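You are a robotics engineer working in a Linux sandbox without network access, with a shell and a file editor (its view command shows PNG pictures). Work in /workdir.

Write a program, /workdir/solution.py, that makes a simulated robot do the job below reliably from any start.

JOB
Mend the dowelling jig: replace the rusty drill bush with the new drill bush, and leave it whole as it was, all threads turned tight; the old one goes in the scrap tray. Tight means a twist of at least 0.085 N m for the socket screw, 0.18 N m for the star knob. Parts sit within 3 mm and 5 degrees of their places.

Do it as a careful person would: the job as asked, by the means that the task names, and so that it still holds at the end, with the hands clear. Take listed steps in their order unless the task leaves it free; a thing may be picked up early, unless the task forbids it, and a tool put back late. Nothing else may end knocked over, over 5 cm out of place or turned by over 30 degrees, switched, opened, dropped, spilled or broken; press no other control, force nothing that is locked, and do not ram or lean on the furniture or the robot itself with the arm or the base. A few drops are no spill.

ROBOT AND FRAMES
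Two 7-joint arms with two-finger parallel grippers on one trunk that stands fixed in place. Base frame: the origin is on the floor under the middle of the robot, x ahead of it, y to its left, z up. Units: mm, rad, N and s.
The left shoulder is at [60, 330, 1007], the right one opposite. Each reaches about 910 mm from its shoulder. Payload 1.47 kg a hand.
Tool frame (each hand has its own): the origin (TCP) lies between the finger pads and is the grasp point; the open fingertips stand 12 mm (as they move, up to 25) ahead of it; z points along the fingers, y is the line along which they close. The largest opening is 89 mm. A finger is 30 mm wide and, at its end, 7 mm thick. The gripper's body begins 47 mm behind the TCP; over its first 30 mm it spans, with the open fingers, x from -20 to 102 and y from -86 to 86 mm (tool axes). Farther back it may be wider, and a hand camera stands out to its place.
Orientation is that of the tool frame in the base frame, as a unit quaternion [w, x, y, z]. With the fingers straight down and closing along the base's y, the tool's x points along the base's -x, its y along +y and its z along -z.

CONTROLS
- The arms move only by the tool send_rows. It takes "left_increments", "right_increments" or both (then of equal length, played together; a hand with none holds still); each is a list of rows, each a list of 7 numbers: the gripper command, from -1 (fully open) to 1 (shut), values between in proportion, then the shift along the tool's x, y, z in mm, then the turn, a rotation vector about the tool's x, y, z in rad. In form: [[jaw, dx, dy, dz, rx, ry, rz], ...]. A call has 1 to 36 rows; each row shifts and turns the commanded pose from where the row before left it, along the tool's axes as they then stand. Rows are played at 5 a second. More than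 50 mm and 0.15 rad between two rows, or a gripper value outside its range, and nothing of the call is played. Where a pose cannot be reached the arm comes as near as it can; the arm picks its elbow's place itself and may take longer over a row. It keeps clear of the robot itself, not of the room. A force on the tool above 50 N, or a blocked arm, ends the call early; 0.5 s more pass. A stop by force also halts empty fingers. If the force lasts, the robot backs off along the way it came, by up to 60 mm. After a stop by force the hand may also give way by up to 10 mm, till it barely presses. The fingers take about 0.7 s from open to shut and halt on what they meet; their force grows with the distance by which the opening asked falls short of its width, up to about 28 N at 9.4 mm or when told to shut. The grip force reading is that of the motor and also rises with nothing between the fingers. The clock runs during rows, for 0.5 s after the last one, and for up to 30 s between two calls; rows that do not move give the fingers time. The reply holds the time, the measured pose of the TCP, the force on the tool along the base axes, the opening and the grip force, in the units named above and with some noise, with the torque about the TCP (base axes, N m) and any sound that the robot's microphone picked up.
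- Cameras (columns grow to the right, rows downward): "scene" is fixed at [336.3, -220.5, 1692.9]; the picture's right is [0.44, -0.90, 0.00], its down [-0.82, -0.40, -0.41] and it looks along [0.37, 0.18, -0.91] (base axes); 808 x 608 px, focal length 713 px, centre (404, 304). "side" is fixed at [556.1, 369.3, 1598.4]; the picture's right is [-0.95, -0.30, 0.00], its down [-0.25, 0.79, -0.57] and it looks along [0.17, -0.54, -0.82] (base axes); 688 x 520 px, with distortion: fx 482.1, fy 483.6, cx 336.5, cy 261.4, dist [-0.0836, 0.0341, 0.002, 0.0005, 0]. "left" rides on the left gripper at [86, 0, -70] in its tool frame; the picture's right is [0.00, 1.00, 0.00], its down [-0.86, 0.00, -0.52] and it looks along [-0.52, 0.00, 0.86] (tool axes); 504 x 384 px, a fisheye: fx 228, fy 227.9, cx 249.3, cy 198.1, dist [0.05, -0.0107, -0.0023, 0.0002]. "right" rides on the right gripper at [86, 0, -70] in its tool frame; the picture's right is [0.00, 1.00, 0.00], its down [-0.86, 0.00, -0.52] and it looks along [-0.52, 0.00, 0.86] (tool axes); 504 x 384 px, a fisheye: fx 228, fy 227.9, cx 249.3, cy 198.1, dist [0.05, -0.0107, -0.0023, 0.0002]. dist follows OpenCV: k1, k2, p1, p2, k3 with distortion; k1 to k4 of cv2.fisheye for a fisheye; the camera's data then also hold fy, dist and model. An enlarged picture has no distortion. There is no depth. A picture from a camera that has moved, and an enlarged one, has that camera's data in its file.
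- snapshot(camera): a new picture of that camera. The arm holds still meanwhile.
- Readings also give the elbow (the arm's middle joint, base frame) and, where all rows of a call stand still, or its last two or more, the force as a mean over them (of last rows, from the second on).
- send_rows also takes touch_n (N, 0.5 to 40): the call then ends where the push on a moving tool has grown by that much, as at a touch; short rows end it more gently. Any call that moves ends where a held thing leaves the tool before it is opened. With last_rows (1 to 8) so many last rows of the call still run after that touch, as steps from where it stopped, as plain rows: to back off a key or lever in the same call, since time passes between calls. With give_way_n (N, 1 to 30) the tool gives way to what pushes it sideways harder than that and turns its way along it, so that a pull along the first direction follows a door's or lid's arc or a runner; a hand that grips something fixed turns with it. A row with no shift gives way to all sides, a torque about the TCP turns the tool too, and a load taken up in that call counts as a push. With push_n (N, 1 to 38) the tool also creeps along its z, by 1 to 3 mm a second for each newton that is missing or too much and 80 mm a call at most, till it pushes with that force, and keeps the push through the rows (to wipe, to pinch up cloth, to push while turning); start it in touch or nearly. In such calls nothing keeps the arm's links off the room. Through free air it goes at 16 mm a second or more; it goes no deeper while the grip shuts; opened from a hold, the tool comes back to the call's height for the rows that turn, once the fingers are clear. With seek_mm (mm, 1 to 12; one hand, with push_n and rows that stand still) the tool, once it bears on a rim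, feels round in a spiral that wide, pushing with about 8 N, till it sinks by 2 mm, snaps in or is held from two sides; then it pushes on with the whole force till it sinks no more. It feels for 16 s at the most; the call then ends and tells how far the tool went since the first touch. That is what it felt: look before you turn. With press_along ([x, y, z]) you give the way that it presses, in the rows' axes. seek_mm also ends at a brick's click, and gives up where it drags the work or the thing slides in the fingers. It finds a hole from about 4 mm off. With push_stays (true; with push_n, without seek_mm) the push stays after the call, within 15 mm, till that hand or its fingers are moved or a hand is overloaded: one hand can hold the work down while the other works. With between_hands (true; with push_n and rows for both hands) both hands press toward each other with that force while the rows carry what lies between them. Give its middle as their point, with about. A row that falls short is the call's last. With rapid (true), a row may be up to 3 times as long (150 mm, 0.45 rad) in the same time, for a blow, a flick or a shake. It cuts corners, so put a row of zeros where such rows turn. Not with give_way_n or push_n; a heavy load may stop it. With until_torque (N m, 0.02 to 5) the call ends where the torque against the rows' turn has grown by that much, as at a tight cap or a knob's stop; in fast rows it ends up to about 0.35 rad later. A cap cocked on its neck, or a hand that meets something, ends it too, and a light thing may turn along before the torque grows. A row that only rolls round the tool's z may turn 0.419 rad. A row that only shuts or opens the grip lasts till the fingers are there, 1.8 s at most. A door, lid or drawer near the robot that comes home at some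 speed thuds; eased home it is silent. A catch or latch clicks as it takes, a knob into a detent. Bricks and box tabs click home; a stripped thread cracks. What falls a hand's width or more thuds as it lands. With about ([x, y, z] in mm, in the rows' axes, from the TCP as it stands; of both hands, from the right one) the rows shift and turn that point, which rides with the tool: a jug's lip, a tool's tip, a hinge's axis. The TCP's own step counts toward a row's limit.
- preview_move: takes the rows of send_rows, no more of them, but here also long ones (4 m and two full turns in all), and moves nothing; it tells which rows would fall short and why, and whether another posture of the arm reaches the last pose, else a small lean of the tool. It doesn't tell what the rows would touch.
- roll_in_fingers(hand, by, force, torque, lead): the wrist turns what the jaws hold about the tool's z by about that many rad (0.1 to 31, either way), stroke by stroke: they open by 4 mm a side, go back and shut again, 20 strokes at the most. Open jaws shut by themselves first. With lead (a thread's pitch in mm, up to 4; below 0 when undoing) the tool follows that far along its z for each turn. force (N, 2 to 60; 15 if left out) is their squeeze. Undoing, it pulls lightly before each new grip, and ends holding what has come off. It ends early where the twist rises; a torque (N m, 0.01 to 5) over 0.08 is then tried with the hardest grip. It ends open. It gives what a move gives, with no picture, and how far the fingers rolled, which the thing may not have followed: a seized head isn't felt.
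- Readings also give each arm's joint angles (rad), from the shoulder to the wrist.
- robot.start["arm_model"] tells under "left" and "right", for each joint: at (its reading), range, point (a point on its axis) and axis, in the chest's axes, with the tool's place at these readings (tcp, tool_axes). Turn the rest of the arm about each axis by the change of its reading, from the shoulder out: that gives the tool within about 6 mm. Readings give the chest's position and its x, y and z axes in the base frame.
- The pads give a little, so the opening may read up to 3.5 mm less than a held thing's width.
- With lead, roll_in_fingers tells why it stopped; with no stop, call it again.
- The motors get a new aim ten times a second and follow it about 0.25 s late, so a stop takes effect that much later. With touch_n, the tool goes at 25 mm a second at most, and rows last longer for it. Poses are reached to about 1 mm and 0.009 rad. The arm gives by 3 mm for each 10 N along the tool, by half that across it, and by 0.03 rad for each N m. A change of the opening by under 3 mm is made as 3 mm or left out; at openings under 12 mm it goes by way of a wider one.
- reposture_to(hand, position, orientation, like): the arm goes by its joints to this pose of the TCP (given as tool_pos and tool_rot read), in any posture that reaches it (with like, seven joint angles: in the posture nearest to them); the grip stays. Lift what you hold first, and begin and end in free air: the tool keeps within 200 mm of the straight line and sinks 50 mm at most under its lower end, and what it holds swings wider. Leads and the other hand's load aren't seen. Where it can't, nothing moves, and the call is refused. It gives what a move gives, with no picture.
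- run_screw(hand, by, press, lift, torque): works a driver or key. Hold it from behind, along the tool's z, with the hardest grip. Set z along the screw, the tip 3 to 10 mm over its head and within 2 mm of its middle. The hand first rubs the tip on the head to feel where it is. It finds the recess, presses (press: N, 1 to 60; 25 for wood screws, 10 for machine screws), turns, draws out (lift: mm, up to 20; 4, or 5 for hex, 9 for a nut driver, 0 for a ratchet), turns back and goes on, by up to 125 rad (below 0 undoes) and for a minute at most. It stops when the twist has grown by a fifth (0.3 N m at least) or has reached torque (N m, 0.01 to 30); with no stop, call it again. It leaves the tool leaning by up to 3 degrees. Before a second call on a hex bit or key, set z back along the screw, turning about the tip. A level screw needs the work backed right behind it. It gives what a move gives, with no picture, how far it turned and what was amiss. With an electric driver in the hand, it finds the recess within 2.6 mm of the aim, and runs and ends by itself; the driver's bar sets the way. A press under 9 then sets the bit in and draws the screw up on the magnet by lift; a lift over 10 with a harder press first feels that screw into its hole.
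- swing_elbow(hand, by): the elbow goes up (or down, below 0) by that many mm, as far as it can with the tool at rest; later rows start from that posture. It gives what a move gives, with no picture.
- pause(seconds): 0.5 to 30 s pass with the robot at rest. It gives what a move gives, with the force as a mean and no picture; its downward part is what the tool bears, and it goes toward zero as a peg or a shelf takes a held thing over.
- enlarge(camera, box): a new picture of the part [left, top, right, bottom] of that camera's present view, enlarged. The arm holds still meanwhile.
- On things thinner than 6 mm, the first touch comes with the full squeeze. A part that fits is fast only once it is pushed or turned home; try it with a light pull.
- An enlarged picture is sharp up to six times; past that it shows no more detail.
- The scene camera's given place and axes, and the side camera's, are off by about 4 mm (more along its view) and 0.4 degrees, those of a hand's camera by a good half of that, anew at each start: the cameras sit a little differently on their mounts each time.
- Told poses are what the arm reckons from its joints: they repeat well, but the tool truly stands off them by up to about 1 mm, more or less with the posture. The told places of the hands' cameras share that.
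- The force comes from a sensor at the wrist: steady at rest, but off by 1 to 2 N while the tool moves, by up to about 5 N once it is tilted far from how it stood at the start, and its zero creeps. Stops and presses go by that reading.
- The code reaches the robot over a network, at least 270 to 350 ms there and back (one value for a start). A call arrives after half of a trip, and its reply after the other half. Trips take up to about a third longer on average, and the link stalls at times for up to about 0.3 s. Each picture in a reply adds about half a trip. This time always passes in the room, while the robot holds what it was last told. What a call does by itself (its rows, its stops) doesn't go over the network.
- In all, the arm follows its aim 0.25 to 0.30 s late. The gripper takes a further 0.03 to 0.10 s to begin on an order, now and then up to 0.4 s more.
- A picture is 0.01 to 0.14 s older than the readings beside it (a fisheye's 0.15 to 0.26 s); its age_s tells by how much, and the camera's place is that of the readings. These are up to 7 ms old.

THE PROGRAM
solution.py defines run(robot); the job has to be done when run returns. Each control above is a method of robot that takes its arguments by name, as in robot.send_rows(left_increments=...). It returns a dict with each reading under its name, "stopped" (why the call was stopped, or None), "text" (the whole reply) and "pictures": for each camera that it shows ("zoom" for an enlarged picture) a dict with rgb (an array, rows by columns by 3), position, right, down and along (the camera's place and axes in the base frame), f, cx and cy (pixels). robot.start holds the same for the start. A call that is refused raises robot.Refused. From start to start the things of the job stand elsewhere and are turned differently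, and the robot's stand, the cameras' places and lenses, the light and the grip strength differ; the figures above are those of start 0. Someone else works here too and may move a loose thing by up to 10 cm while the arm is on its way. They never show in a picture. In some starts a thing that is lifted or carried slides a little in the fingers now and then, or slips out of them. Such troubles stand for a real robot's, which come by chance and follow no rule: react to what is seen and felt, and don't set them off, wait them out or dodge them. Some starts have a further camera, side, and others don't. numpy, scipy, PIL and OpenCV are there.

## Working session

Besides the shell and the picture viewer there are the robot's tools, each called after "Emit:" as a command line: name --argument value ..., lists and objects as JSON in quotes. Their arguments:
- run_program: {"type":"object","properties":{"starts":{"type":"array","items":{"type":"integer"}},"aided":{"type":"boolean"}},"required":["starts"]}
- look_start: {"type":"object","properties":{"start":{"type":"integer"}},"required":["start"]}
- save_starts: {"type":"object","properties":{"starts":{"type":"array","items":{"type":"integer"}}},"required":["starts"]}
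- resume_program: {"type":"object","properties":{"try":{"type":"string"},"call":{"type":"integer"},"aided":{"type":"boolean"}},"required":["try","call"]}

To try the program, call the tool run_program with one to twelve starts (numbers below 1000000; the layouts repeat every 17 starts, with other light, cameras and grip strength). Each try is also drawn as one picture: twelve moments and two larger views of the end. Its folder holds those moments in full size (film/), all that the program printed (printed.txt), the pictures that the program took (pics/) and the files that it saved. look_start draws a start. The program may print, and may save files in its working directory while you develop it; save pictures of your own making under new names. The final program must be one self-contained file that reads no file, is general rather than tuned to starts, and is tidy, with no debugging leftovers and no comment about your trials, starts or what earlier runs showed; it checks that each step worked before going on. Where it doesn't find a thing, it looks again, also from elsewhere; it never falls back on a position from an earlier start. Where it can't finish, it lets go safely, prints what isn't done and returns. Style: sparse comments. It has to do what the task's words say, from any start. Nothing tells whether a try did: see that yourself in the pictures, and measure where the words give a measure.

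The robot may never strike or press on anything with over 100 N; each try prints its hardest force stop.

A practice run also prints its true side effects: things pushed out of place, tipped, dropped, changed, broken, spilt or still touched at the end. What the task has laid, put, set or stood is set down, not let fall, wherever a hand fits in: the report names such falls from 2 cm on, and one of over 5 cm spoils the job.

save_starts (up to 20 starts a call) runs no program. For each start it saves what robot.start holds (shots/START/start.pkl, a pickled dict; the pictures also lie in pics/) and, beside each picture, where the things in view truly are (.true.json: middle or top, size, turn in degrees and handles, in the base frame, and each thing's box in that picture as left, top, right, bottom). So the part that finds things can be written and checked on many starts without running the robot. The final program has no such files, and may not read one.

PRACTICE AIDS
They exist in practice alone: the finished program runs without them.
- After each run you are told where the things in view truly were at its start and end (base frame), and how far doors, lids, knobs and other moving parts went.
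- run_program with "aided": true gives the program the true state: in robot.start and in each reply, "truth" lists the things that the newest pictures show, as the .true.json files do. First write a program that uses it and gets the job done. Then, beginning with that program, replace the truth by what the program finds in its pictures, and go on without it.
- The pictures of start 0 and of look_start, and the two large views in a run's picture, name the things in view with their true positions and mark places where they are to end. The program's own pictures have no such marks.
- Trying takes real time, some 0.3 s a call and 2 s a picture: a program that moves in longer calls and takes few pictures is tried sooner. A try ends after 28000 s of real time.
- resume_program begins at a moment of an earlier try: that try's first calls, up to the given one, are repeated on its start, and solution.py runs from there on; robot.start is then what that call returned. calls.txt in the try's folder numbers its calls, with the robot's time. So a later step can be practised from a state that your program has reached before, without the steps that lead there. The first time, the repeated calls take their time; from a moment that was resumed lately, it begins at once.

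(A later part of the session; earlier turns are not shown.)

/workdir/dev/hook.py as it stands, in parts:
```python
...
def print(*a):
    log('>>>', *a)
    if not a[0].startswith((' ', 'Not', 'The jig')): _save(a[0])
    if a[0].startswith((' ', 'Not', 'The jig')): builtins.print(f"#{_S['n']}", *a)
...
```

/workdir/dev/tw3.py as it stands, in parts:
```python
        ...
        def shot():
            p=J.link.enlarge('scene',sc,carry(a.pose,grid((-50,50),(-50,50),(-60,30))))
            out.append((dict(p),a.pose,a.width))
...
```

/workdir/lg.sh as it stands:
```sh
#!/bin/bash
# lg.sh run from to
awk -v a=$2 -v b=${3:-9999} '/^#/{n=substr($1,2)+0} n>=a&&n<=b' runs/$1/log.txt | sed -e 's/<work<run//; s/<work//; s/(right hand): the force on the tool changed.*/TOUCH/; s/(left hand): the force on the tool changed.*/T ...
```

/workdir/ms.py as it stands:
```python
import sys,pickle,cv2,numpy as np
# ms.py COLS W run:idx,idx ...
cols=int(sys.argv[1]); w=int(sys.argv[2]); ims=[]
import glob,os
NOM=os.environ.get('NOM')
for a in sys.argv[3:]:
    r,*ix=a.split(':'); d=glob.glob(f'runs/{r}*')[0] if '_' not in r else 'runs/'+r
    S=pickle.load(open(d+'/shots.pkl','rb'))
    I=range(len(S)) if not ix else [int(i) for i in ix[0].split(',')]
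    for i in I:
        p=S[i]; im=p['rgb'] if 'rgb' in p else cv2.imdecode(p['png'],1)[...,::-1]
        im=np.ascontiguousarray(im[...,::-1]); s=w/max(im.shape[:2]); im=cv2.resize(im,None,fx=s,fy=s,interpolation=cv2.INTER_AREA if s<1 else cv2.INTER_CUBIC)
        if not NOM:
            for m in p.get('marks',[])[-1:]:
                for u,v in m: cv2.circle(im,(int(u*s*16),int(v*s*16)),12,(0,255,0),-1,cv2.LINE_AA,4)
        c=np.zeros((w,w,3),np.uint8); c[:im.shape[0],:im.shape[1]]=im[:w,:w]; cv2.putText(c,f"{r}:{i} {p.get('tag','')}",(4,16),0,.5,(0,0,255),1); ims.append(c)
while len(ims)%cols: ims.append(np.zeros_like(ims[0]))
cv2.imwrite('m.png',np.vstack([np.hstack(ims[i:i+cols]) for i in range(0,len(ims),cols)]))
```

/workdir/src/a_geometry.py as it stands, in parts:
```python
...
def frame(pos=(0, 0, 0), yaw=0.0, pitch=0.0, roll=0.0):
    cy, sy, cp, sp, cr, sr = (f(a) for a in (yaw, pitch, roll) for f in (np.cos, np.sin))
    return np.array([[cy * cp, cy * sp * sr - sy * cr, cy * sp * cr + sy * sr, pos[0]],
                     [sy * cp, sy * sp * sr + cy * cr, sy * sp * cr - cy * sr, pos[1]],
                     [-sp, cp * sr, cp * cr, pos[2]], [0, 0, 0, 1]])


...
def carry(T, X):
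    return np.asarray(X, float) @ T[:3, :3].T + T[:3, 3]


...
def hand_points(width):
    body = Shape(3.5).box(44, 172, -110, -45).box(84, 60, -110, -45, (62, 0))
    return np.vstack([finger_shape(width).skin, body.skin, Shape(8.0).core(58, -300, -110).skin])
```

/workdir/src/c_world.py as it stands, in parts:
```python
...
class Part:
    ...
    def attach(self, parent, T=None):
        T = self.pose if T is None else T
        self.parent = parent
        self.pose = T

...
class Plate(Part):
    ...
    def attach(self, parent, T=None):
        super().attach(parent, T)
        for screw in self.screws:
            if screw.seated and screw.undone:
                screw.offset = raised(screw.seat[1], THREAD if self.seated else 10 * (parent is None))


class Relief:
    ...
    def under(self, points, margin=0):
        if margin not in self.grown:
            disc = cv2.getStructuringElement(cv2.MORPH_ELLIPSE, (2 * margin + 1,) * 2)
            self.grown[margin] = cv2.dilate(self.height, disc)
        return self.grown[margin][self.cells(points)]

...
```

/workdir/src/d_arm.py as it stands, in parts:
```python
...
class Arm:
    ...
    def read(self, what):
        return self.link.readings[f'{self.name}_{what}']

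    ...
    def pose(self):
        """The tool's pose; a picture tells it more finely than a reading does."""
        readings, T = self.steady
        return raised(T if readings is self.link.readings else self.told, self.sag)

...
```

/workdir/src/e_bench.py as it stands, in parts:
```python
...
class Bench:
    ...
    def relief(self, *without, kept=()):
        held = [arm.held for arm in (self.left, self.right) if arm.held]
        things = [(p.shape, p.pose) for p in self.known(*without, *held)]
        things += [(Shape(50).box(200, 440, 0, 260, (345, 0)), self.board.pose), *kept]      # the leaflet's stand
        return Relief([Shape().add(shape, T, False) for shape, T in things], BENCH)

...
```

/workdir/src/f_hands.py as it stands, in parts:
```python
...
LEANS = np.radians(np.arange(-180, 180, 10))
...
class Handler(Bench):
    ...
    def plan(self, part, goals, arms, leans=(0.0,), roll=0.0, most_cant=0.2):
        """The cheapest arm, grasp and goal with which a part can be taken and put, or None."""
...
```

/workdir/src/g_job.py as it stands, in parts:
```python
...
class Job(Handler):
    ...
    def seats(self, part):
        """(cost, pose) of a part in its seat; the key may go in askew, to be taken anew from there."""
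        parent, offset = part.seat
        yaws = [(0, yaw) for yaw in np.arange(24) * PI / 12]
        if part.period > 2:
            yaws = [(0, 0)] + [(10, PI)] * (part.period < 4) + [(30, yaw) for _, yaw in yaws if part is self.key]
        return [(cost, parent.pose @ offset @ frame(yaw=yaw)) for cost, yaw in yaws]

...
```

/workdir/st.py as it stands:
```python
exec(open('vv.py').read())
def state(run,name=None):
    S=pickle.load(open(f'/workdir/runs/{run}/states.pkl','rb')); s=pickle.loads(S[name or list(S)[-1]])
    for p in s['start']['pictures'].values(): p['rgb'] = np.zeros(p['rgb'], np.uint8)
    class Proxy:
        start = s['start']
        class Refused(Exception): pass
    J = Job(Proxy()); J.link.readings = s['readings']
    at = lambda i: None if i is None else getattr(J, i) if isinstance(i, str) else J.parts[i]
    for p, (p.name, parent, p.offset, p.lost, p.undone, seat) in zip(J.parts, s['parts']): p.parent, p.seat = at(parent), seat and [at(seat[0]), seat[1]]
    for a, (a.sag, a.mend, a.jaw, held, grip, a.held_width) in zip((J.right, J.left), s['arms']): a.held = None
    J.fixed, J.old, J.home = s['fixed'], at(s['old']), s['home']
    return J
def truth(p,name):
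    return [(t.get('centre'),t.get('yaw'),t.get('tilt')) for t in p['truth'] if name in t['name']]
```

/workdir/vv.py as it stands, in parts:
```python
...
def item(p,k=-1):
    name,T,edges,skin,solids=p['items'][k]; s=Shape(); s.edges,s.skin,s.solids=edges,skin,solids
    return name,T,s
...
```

View /workdir/m.png

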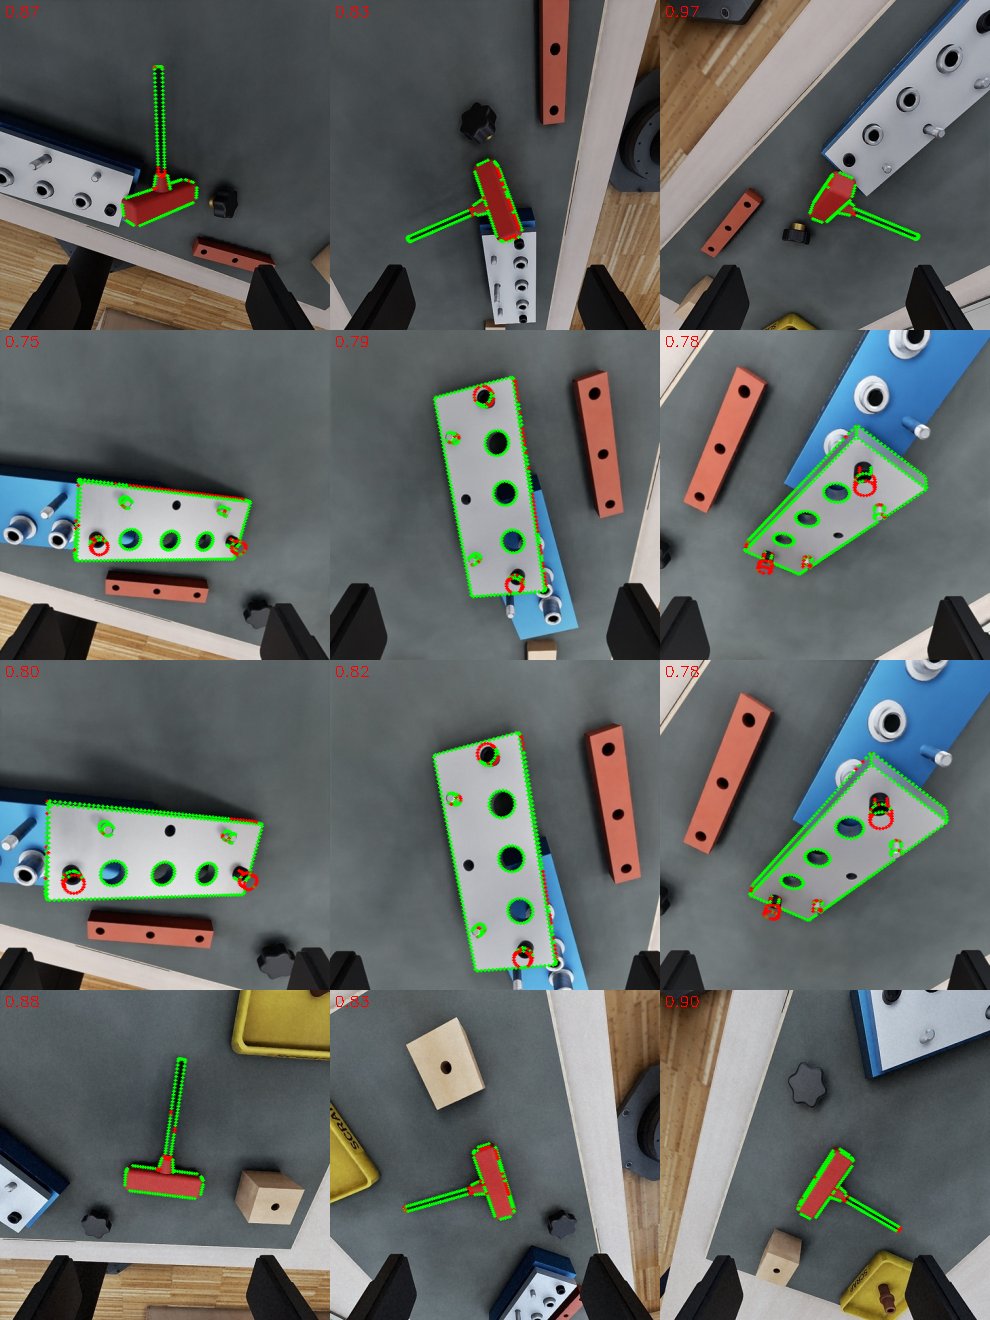

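```bash
cd /workdir; NOM=1 python3 ms.py 3 440 029_start17:27,28 029_start20:68,69,72,73; cat > /tmp/q.py <<'EOF'
exec(open('st.py').read())
J=state('029_start20'); v,p=shot('029_start20',69); _,T,_=item(p); J.key.attach(None,T)
pl=J.plan(J.key,J.seats(J.key),[J.right],LEANS[LEANS<0.01]); G=T@pl.grasp; print(G, pl.shallow)
R=J.relief(J.key); G=G@frame((0,0,-4.5))
for w in (88,76):
    L=hand_points(w); P=carry(G,L); c=P[:,2]-R.under(P,1)
    for i in np.argsort(c)[:4]: print(w,L[i],P[i],c[i].round(1))
    m=L[:,2]<-30
    for i in np.argsort(c[m])[:3]: print('  ',L[m][i],P[m][i],c[m][i].round(1))
print(J.body.pose,J.tray.pose[:3,3])
EOF
python3 /tmp/q.py
```

```text
[[   0.71   -0.38    0.59  736.51]
 [  -0.29   -0.92   -0.25 -216.42]
 [   0.64   -0.     -0.77  773.28]
 [   0.      0.      0.      1.  ]] 1.666666666666667
88 [-22.  -51.6 -45. ] [ 711.22 -150.15  797.06] 4.1
88 [-22.   -58.48 -45.  ] [ 713.85 -143.79  797.06] 4.1
88 [-22.   -65.36 -45.  ] [ 716.47 -137.43  797.06] 4.1
88 [-22.   -72.24 -45.  ] [ 719.1  -131.07  797.06] 4.1
   [-22.   -58.48 -45.  ] [ 713.85 -143.79  797.06] 4.1
   [-22.  -51.6 -45. ] [ 711.22 -150.15  797.06] 4.1
   [-22.   -72.24 -45.  ] [ 719.1  -131.07  797.06] 4.1
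76 [-22.   -72.24 -45.  ] [ 719.1  -131.07  797.06] 4.1
76 [-22.   -65.36 -45.  ] [ 716.47 -137.43  797.06] 4.1
76 [-22.  -51.6 -45. ] [ 711.22 -150.15  797.06] 4.1
76 [-22.   -58.48 -45.  ] [ 713.85 -143.79  797.06] 4.1
   [-22.   -72.24 -45.  ] [ 719.1  -131.07  797.06] 4.1
   [-22.   -65.36 -45.  ] [ 716.47 -137.43  797.06] 4.1
   [-22.   -58.48 -45.  ] [ 713.85 -143.79  797.06] 4.1
[[  -0.81    0.59    0.    656.96]
 [  -0.59   -0.81    0.   -159.29]
 [   0.      0.      1.    749.  ]
 [   0.      0.      0.      1.  ]] [ 790.39 -349.68  749.  ]Traceback (most recent call last):
  File "/workdir/ms.py", line 11, in <module>
    p=S[i]; im=p['rgb'] if 'rgb' in p else cv2.imdecode(p['png'],1)[...,::-1]
      ~^^^
IndexError: list index out of range
```

View /workdir/m.png

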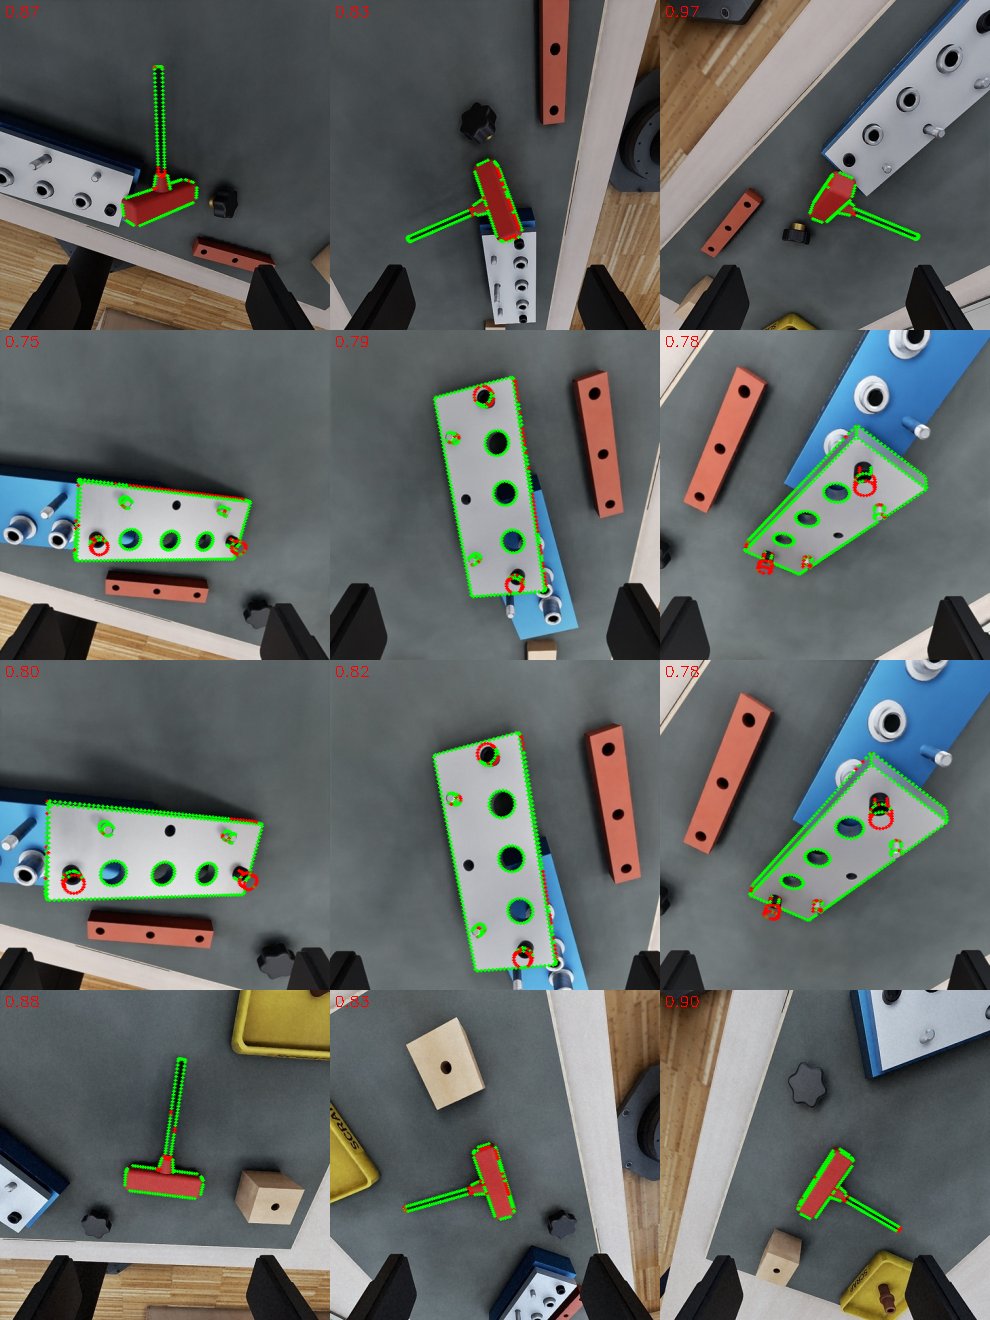

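```bash
cd /workdir; W=210 ./lg.sh 029_start29 296 414 | grep -v "^ *twist" | grep -v "regrip\|settle<" | grep "^ \|>>>\|TOUCH" | cut -c1-190 | head -70
```

```text
 settled [-0.3 0.22 0.17] steady
>>> INJECT slip keeper plate
>>> the keeper plate left the fingers
 confirm keeper plate near c[645.9 -4.9 794.8] yaw -62.4 tilt 0.4 | err [ -0.1 1.1 -33.2] ty -62.0 tilt 0
 adopt keeper plate 0.78 c[646.4 -5.2 791.7] yaw -62.3 tilt 2.3 | err [-0.6 -0.2 -0.3] ty -62.0 tilt 4
 confirm[50] keeper plate True views 3 seated True c[646.4 -5.2 791.7] yaw -62.3 tilt 2.3 | err [-0.6 -0.2 -0.3] ty -62.0 tilt 4 60.8s
 match[51] jig 0.88 moved 0.2 c[645.7 -5.5 782.5] yaw -62.5 tilt 0.0 | err [-0.3 0.5 0.5] ty -62.0 tilt 0
 refine[52] keeper plate True 0.95 moved [-0.39 -0.14 0.75] c[646.6 -5.2 792.5] yaw -62.5 tilt 5.7 | err [-0.4 -0.2 0.5] ty -62.0 tilt 4
>>> run the screws down
 match[53] jig 0.82 moved 0.4 c[645.8 -5.9 782.5] yaw -62.5 tilt 0.0 | err [-0.2 0.1 0.5] ty -62.0 tilt 0
 refine[54] socket screw True 0.94 moved [-0.76 -0.43 -0. ] c[610.4 39.7 790.9] yaw -62.4 tilt 2.3 | err [-0.6 -0.3 -0.1] ty -124.0 tilt 0
 plan socket screw right w10 at [609. 46. 824.] slope 2 roll -1.46 -> [609. 46. 824.] slope 2 roll -1.46 0.1s
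 match[55] jig 0.81 moved 0.4 c[646.2 -5.7 782.5] yaw -62.4 tilt 0.0 | err [0.2 0.3 0.5] ty -62.0 tilt 0
 refine[56] socket screw True 0.97 moved [-0.7 -0.79 0. ] c[610.7 39.4 790.9] yaw -62.2 tilt 2.3 | err [-0.3 -0.6 -0.1] ty -124.0 tilt 0
 settled [-0.15 -0.21 -0.06] 
 match[57] jig 0.81 moved 0.9 c[645.3 -5.8 782.5] yaw -61.6 tilt 0.0 | err [-0.7 0.2 0.5] ty -62.0 tilt 0
 refine[58] socket screw True 0.81 moved [-1.16 -0.84 0. ] c[663.2 -61.4 790.3] yaw -61.5 tilt 2.3 | err [-0.8 -0.4 -0.7] ty -148.0 tilt 0
 plan socket screw right w10 at [669. -66. 824.] slope 2 roll 1.48 -> [669. -66. 824.] slope 2 roll 1.48 0.0s
 match[59] jig 0.78 moved 0.3 c[645.2 -5.5 782.5] yaw -61.6 tilt 0.0 | err [-0.8 0.5 0.5] ty -62.0 tilt 0
 refine[60] socket screw True 0.93 moved [-1.12 -0.2 0. ] c[663.2 -60.5 790.3] yaw -61.5 tilt 2.3 | err [-0.8 0.5 -0.7] ty -148.0 tilt 0
 settled [ 0.68 -0. -0.04] 
>>> level the plate
 plan socket screw NONE 0.0s
>>> there is no way to take the socket screw
 confirm jig near c[645.2 -5.5 782.5] yaw -61.6 tilt 0.0 | err [-0.8 0.5 0.5] ty -62.0 tilt 0
 adopt jig 0.82 c[644.9 -5.9 782.5] yaw -62.5 tilt 0.0 | err [-0.1 0.1 0.5] ty -62.0 tilt 0
 confirm[61] jig True views 1 seated False c[644.9 -5.9 782.5] yaw -62.5 tilt 0.0 | err [-0.1 0.1 0.5] ty -62.0 tilt 0 4.0s
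 plan stop bar right w18 at [ 717. -151. 782.] slope 0 roll 1.35 -> [ 717. -151. 782.] slope 0 roll 1.35 0.0s
 match[62] stop bar 1.00 moved 0.1 c[ 716.9 -151.4 757. ] yaw -62.2 tilt 0.0 | err [-0.1 -0.4 0. ] ty -62.0 tilt 0
 settled [ 0.68 -0.22 0.9 ] 
#409 1096s r feel<put<shift<make_room x9 {'touch_n': 3} p[ 716.7 -152.1 781.8] tilt0.3 r 1.35 w18.1 F[ 0.2 -0.3 -0.3] Tz0.04 row 7 TOUCH
 confirm jig near c[644.9 -5.9 782.5] yaw -62.5 tilt 0.0 | err [-0.1 0.1 0.5] ty -62.0 tilt 0
 adopt jig 0.83 c[645. -6.4 782.5] yaw -62.6 tilt 0.0 | err [-0. -0.4 0.5] ty -62.0 tilt 0
 confirm[63] jig True views 1 seated False c[645. -6.4 782.5] yaw -62.6 tilt 0.0 | err [-0. -0.4 0.5] ty -62.0 tilt 0 5.2s
 plan socket screw NONE 0.0s
>>> there is no way to take the socket screw
 confirm jig near c[645. -6.4 782.5] yaw -62.6 tilt 0.0 | err [-0. -0.4 0.5] ty -62.0 tilt 0
```

```bash
cd /workdir; grep "match.* jig\|>>>" runs/029_start23/log.txt | sed 's/  */ /g' | cut -c1-120 | awk '/match/{k=$(NF-2); if(k==last) next; last=k} {print}' | head -70
```

```text
>>> look over the bench
>>> measure the jig
 match[2] jig 0.95 moved 7.8 c[ 631.6 -163.4 784.3] yaw -124.0 tilt 0.0 | err [-2.4 4.6 2.3] true yaw -124.0 tilt 0
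>>> measure the left of the board
>>> find the new bush
>>> feel the height of the jig
>>> fetch the new bush
>>> INJECT slip new bush
>>> the new bush left the fingers
>>> take the knob off
>>> take the stop bar off
>>> undo the screws
>>> take the keeper plate off
>>> INJECT slip keeper plate
>>> the keeper plate left the fingers
>>> tell the rusty bush
 match[32] jig 0.95 moved 1.8 c[ 634.7 -165.7 782.5] yaw -125.5 tilt 0.0 | err [-0.3 0.3 0.5] true yaw -126.0 tilt 0
>>> scrap the rusty bush
>>> fit the new bush
>>> fit the keeper plate
>>> INJECT moved keeper plate [-49.79 -40.02 0. ]
>>> the keeper plate is not where it was
>>> run the screws down
>>> level the plate
>>> turn the first screw home
>>> turn the second screw home
>>> tighten the first screw
>>> INJECT slip hex key
>>> the hex key left the fingers
 match[90] jig 0.93 moved 6.3 c[ 628.8 -163.9 782.5] yaw -126.7 tilt 0.0 | err [-0.2 0.1 0.5] true yaw -127.0 tilt 0
>>> tighten the second screw
>>> put the key back
>>> fit the stop bar
>>> fit and tighten the knob
>>> INJECT slip star knob
>>> the star knob left the fingers
 match[114] jig 0.13 moved 8.1 c[ 635.1 -167.8 782.5] yaw -130.6 tilt 0.0 | err [-0.9 -8.8 0.5] true yaw -169.0 tilt 0
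 match[115] jig 0.14 moved 29.7 c[ 648.6 -184.9 782.5] yaw -143.3 tilt 0.0 | err [ 12.6 -25.9 0.5] true yaw -169.0 tilt 
>>> the jig is not where it was
 match[119] jig 0.93 moved 0.5 c[ 636. -158.6 782.5] yaw -168.9 tilt 0.0 | err [0. 0.4 0.5] true yaw -169.0 tilt 0
 match[121] jig 0.92 moved 1.2 c[ 636.9 -159.4 782.5] yaw -172.9 tilt 0.0 | err [-0.1 0.6 0.5] true yaw -173.0 tilt 0
>>> slide the jig back
>>> see that the rusty bush is in the tray
>>> take the hands away
>>> The jig is mended.
```

```bash
cd /workdir; ls; wc -l src/*; cat build.sh; cat src/a_geometry.py
```

```text
__pycache__
build.sh
dev
dims.py
ed.py
fing.py
lay.py
lg.sh
lt.sh
m.png
m0.png
m1.png
m2.png
mends.pkl
mock.py
mont.py
ms.py
pics
res.py
runs
shots
show.py
solution.py
src
src_020
src_024
src_026
st.py
start0
t1.py
t10.py
t11.py
t12.py
t13.py
t14.py
t15.py
t16.py
t17.py
t18.py
t19.py
t2.py
t3.py
t4.py
t5.py
t6.py
t7.py
t8.py
t9.py
vt.py
vv.py
   275 src/a_geometry.py
   184 src/b_vision.py
   151 src/c_world.py
   256 src/d_arm.py
   180 src/e_bench.py
   445 src/f_hands.py
   755 src/g_job.py
  2246 total
#!/bin/bash
# build.sh [dev [tweakfile]]
cd /workdir
cat src/[a-g]_*.py > solution.py
if [ "$1" = dev ]; then cat dev/hook.py >> solution.py; [ -n "$2" ] && cat "$2" >> solution.py; fi
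python3 -m py_compile solution.py && wc -l solution.py
"""Mend the dowelling jig: swap its rusty drill bush for the new one. Units: mm, rad, N."""
from functools import lru_cache
from itertools import islice, product

import cv2
import numpy as np
from scipy.spatial import ConvexHull
from scipy.spatial.transform import Rotation

PI = np.pi
UP = np.array([0.0, 0.0, 1.0])


# ---------------------------------------------------------------- geometry

def frame(pos=(0, 0, 0), yaw=0.0, pitch=0.0, roll=0.0):
    cy, sy, cp, sp, cr, sr = (f(a) for a in (yaw, pitch, roll) for f in (np.cos, np.sin))
    return np.array([[cy * cp, cy * sp * sr - sy * cr, cy * sp * cr + sy * sr, pos[0]],
                     [sy * cp, sy * sp * sr + cy * cr, sy * sp * cr - cy * sr, pos[1]],
                     [-sp, cp * sr, cp * cr, pos[2]], [0, 0, 0, 1]])


def axes(x, y, z, pos):
    T = np.eye(4)
    T[:3] = np.column_stack([x, y, z, pos])
    return T


def twist(shift, turn, about):
    """The motion that turns by a rotation vector about a point and then shifts."""
    T = np.eye(4)
    T[:3, :3] = Rotation.from_rotvec(turn).as_matrix()
    T[:3, 3] = np.add(about, shift) - T[:3, :3] @ about
    return T


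def raised(T, height):
    return frame((0, 0, height)) @ T


def carry(T, X):
    return np.asarray(X, float) @ T[:3, :3].T + T[:3, 3]


def rotvec(T):
    return Rotation.from_matrix(T[:3, :3]).as_rotvec()


def yaw_of(T):
    return np.arctan2(T[1, 0], T[0, 0])


def tilt_of(T):
    return np.arccos(np.clip(T[2, 2], -1, 1))


def wrap(angle, period=2 * PI):
    return (angle + period / 2) % period - period / 2


def unit(v):
    return v / (np.linalg.norm(v, axis=-1, keepdims=True) + 1e-12)


def apart(A, B):
    return np.linalg.norm(A[:3, 3] - B[:3, 3])


def grid(*ranges):
    return np.stack(np.meshgrid(*ranges, indexing='ij'), -1).reshape(-1, len(ranges))


def spread(low, high, step):
    return np.linspace(low, high, int(np.ceil((high - low) / step)) + 1)


inv, norm = np.linalg.inv, np.linalg.norm


# ---------------------------------------------------------------- shapes

class Shape:
    """Convex solids, points on their skin, and edge samples (point, tangent, rounding radius)."""

    def __init__(self, step=2.5):
        self.step, self.solids = step, []
        self.edges, self.skin = np.zeros((0, 7)), np.zeros((0, 3))

    def curve(self, points, tangents, radius=0.0):
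        rows = np.column_stack([points, unit(tangents), np.full(len(points), radius)])
        self.edges = np.vstack([self.edges, rows])
        return self

    def line(self, a, b, radius=0.0):
        n = max(2, int(norm(np.subtract(b, a)) / self.step))
        along = np.tile(np.subtract(b, a, dtype=float), (n, 1))
        return self.curve(a + along * (np.arange(n)[:, None] + 0.5) / n, along, radius)

    def ring(self, r, z, at=(0, 0), lobes=0.0, radius=0.0):
        t = np.linspace(0, 2 * PI, 48 if lobes else int(10 + 2 * r), endpoint=False)
        r = r + lobes * np.cos(6 * t)
        points = np.column_stack([at[0] + r * np.cos(t), at[1] + r * np.sin(t), 0 * t + z])
        return self.curve(points, np.roll(points, -1, 0) - np.roll(points, 1, 0), radius)

    def solid(self, corners):
        planes = np.unique(ConvexHull(corners).equations.round(3), axis=0)
        low, high = corners.min(0), corners.max(0)
        points = grid(*(spread(a, b, 2 * self.step) for a, b in zip(low, high)))
        depth = (points @ planes[:, :3].T + planes[:, 3]).max(1)
        self.skin = np.vstack([self.skin, corners, points[abs(depth) < 0.1]])
        self.solids.append((planes, corners, (low + high) / 2, norm(high - low) / 2))
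        return self

    def box(self, length, width, z0, z1, at=(0, 0), radius=0.0):
        low = np.array([at[0] - length / 2, at[1] - width / 2, z0]) + radius
        high = np.array([at[0] + length / 2, at[1] + width / 2, z1]) - radius
        corners = grid(*zip(low, high))
        for i in range(8):
            for bit in (1, 2, 4):
                if not i & bit:
                    self.line(corners[i], corners[i | bit], radius)
        if radius:
            corners = (corners[:, None] + radius * unit(grid(*[(-1.0, 0.0, 1.0)] * 3))).reshape(-1, 3)
        return self.solid(corners[ConvexHull(corners).vertices])

    def rod(self, r, z0, z1, at=(0, 0), chamfer=0.0):
        self.ring(r, z0 + chamfer, at).ring(r, z1 - chamfer, at)
        return self.line((*at, z0 + chamfer), (*at, z1 - chamfer), r).core(r, z0, z1, at)

    def core(self, r, z0, z1, at=(0, 0)):
        t, z = grid(np.arange(12) * PI / 6, spread(z0, z1, 2 * self.step)).T
        return self.solid(np.column_stack([at[0] + r * np.cos(t), at[1] + r * np.sin(t), z]))

    def add(self, other, T=np.eye(4), outlined=True):
        """Take in another shape at a pose; without outline it only hides and blocks."""
        if outlined:
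            edges = other.edges
            self.curve(carry(T, edges[:, :3]), edges[:, 3:6] @ T[:3, :3].T, edges[:, 6])
            self.skin = np.vstack([self.skin, carry(T, other.skin)])
        back = inv(T)
        for planes, corners, mid, size in other.solids:
            self.solids.append((planes @ back, carry(T, corners), carry(T, mid), size))
        return self

    def hides(self, points, eye):
        hidden, rays = np.zeros(len(points), bool), eye - points
        ways = unit(rays)
        for planes, _, mid, size in self.solids:
            to_mid = mid - points
            near = (to_mid ** 2).sum(1) - np.maximum((to_mid * ways).sum(1), 0) ** 2 < size ** 2
            near &= ~hidden
            if near.any():
                rate = rays[near] @ planes[:, :3].T + 1e-9
                t = -(points[near] @ planes[:, :3].T + planes[:, 3] + 0.15) / rate
                enter = np.where(rate < 0, t, 0).max(1)
                hidden[near] = np.maximum(enter, 0) < np.where(rate > 0, t, 1).min(1)
        return hidden

    def outline(self, T, eye, cover=None, most=None):
        """Base-frame points and tangents of the edges that an eye can see."""
        edges = self.edges
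        if most and len(edges) > most:
            edges = edges[np.linspace(0, len(edges) - 1, most).astype(int)]
        local = carry(inv(T), eye)
        rounded = edges[:, 6] > 0
        side = unit(np.cross(edges[:, 3:6], local - edges[:, :3])) * edges[:, 6:]
        points = np.vstack([edges[:, :3] + side, (edges[:, :3] - side)[rounded]])
        tangents = np.vstack([edges[:, 3:6], edges[rounded, 3:6]])
        seen = ~self.hides(points, local)
        points, tangents = carry(T, points[seen]), tangents[seen] @ T[:3, :3].T
        seen = np.ones(len(points), bool) if cover is None else ~cover.hides(points, eye)
        return points[seen], tangents[seen]


BUSH_SEATS = [(-32, -10), (0, -10), (32, -10)]
SCREW_SEATS = [(-57, -10), (57, -10)]
STUD, PINS = (0, 17), [(-40, 17), (40, 17)]
THREAD = 5.0        # a free screw stands this much over a tight one


def body_shape():
    shape = Shape().box(144, 56, 0, 30).rod(3, 30, 67, STUD, 0.8)
    for at in BUSH_SEATS:
        shape.ring(7.5, 30, at)
    return shape


def plate_shape():
    shape = Shape().box(136, 52, 0, 10)
    for at in PINS:
        shape.rod(3, 10, 19, at, 0.8)
    for at in BUSH_SEATS:
        shape.ring(7.7, 10, at)
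    return shape


def bar_shape():
    shape = Shape().box(100, 18, 0, 16)
    for u, z in grid((-40, 0, 40), (0, 16)):
        shape.ring(3.7, z, (u, 0))
    return shape


def knob_shape():
    shape = Shape().rod(7, 0, 8).core(12.1, 8.5, 22)
    for turn in range(3):
        shape.add(Shape().box(28.5, 7, 9, 21.5), frame(yaw=turn * PI / 3), False)
    return shape.ring(13.85, 9, lobes=1.75).ring(12.5, 20.8, lobes=1.75, radius=1.2)


def bush_shape():
    shape = Shape(1.5).rod(7, 0.8, 20).rod(10, 20, 24).rod(7, 24, 39.2).core(6.2, 0, 40)
    return shape.ring(6.2, 40).ring(6.2, 0).ring(4.1, 39.9).ring(4.1, 0.1)


def screw_shape():
    return Shape(1.5).rod(3, 0, 20).rod(5, 20, 26, chamfer=0.3)


def key_shape():
    shape, neck = Shape().box(76, 21, 91, 112, radius=4).rod(2.7, 0, 77).core(5.2, 77, 91), np.linspace(0, 1, 6)
    return shape.curve(np.outer(78 + 12 * neck, UP), np.tile(UP, (6, 1)), 5.2 + 2.3 * neck)


def key_tip_shape():
    shape, turns = Shape(2.0), np.arange(7) * PI / 3 + PI / 6
    corners = 2.89 * np.column_stack([np.cos(turns), np.sin(turns), 0 * turns])
    for corner in corners[1:]:
        shape.line(corner, corner + 26 * UP)
    shape.step = 0.3
    for a, b in zip(corners, corners[1:]):
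        shape.line(a, b)
    shape.step = 2.0
    return shape.solid(np.vstack([corners, corners + 40 * UP]))


def block_shape():
    return Shape().box(36, 40, 0, 45).ring(3.5, 45)


def holder_shape():
    return Shape().box(30, 100, 0, 16)


def board_shape():
    return Shape(6.0).box(310, 640, -9, 0).box(40, 40, 0, 14, (80, 261))


def tray_shape():
    shape = Shape().box(76, 100, 0, 4)
    for side in (-1, 1):
        shape.box(3, 108, 0, 21, (side * 40.5, 0)).box(84, 3, 0, 21, (0, side * 53))
    shape.edges = shape.edges[:0]
    for side, (x, y, z, radius) in product((-1, 1), ((41.5, 53.8, 22, 1.5), (42.4, 54.7, 0, 0))):
        shape.line((side * x, -46, z), (side * x, 46, z), radius).line((-34, side * y, z), (34, side * y, z), radius)
    return shape


def tip_ahead(width):
    return float(np.interp(width, [0, 14, 20, 30, 40, 52, 70, 89], [24.5, 25, 25, 24.7, 24, 22.4, 18.5, 12]))


@lru_cache(None)
def finger_shape(width, grow=0.0):
    shape, tip = Shape(2.0), tip_ahead(width) + grow
    for side in (-1, 1):
        for wide, thick, back in ((30, 7.3, 0), (16, 14.2, 8), (27, 17, 41), (18, 27, 44), (18, 40, 53)):
            shape.box(wide + 2 * grow, thick + 2 * grow, tip - 70, tip - back, (0, side * (width + thick) / 2))
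    return shape


@lru_cache(None)
def hand_points(width):
    body = Shape(3.5).box(44, 172, -110, -45).box(84, 60, -110, -45, (62, 0))
    return np.vstack([finger_shape(width).skin, body.skin, Shape(8.0).core(58, -300, -110).skin])
```

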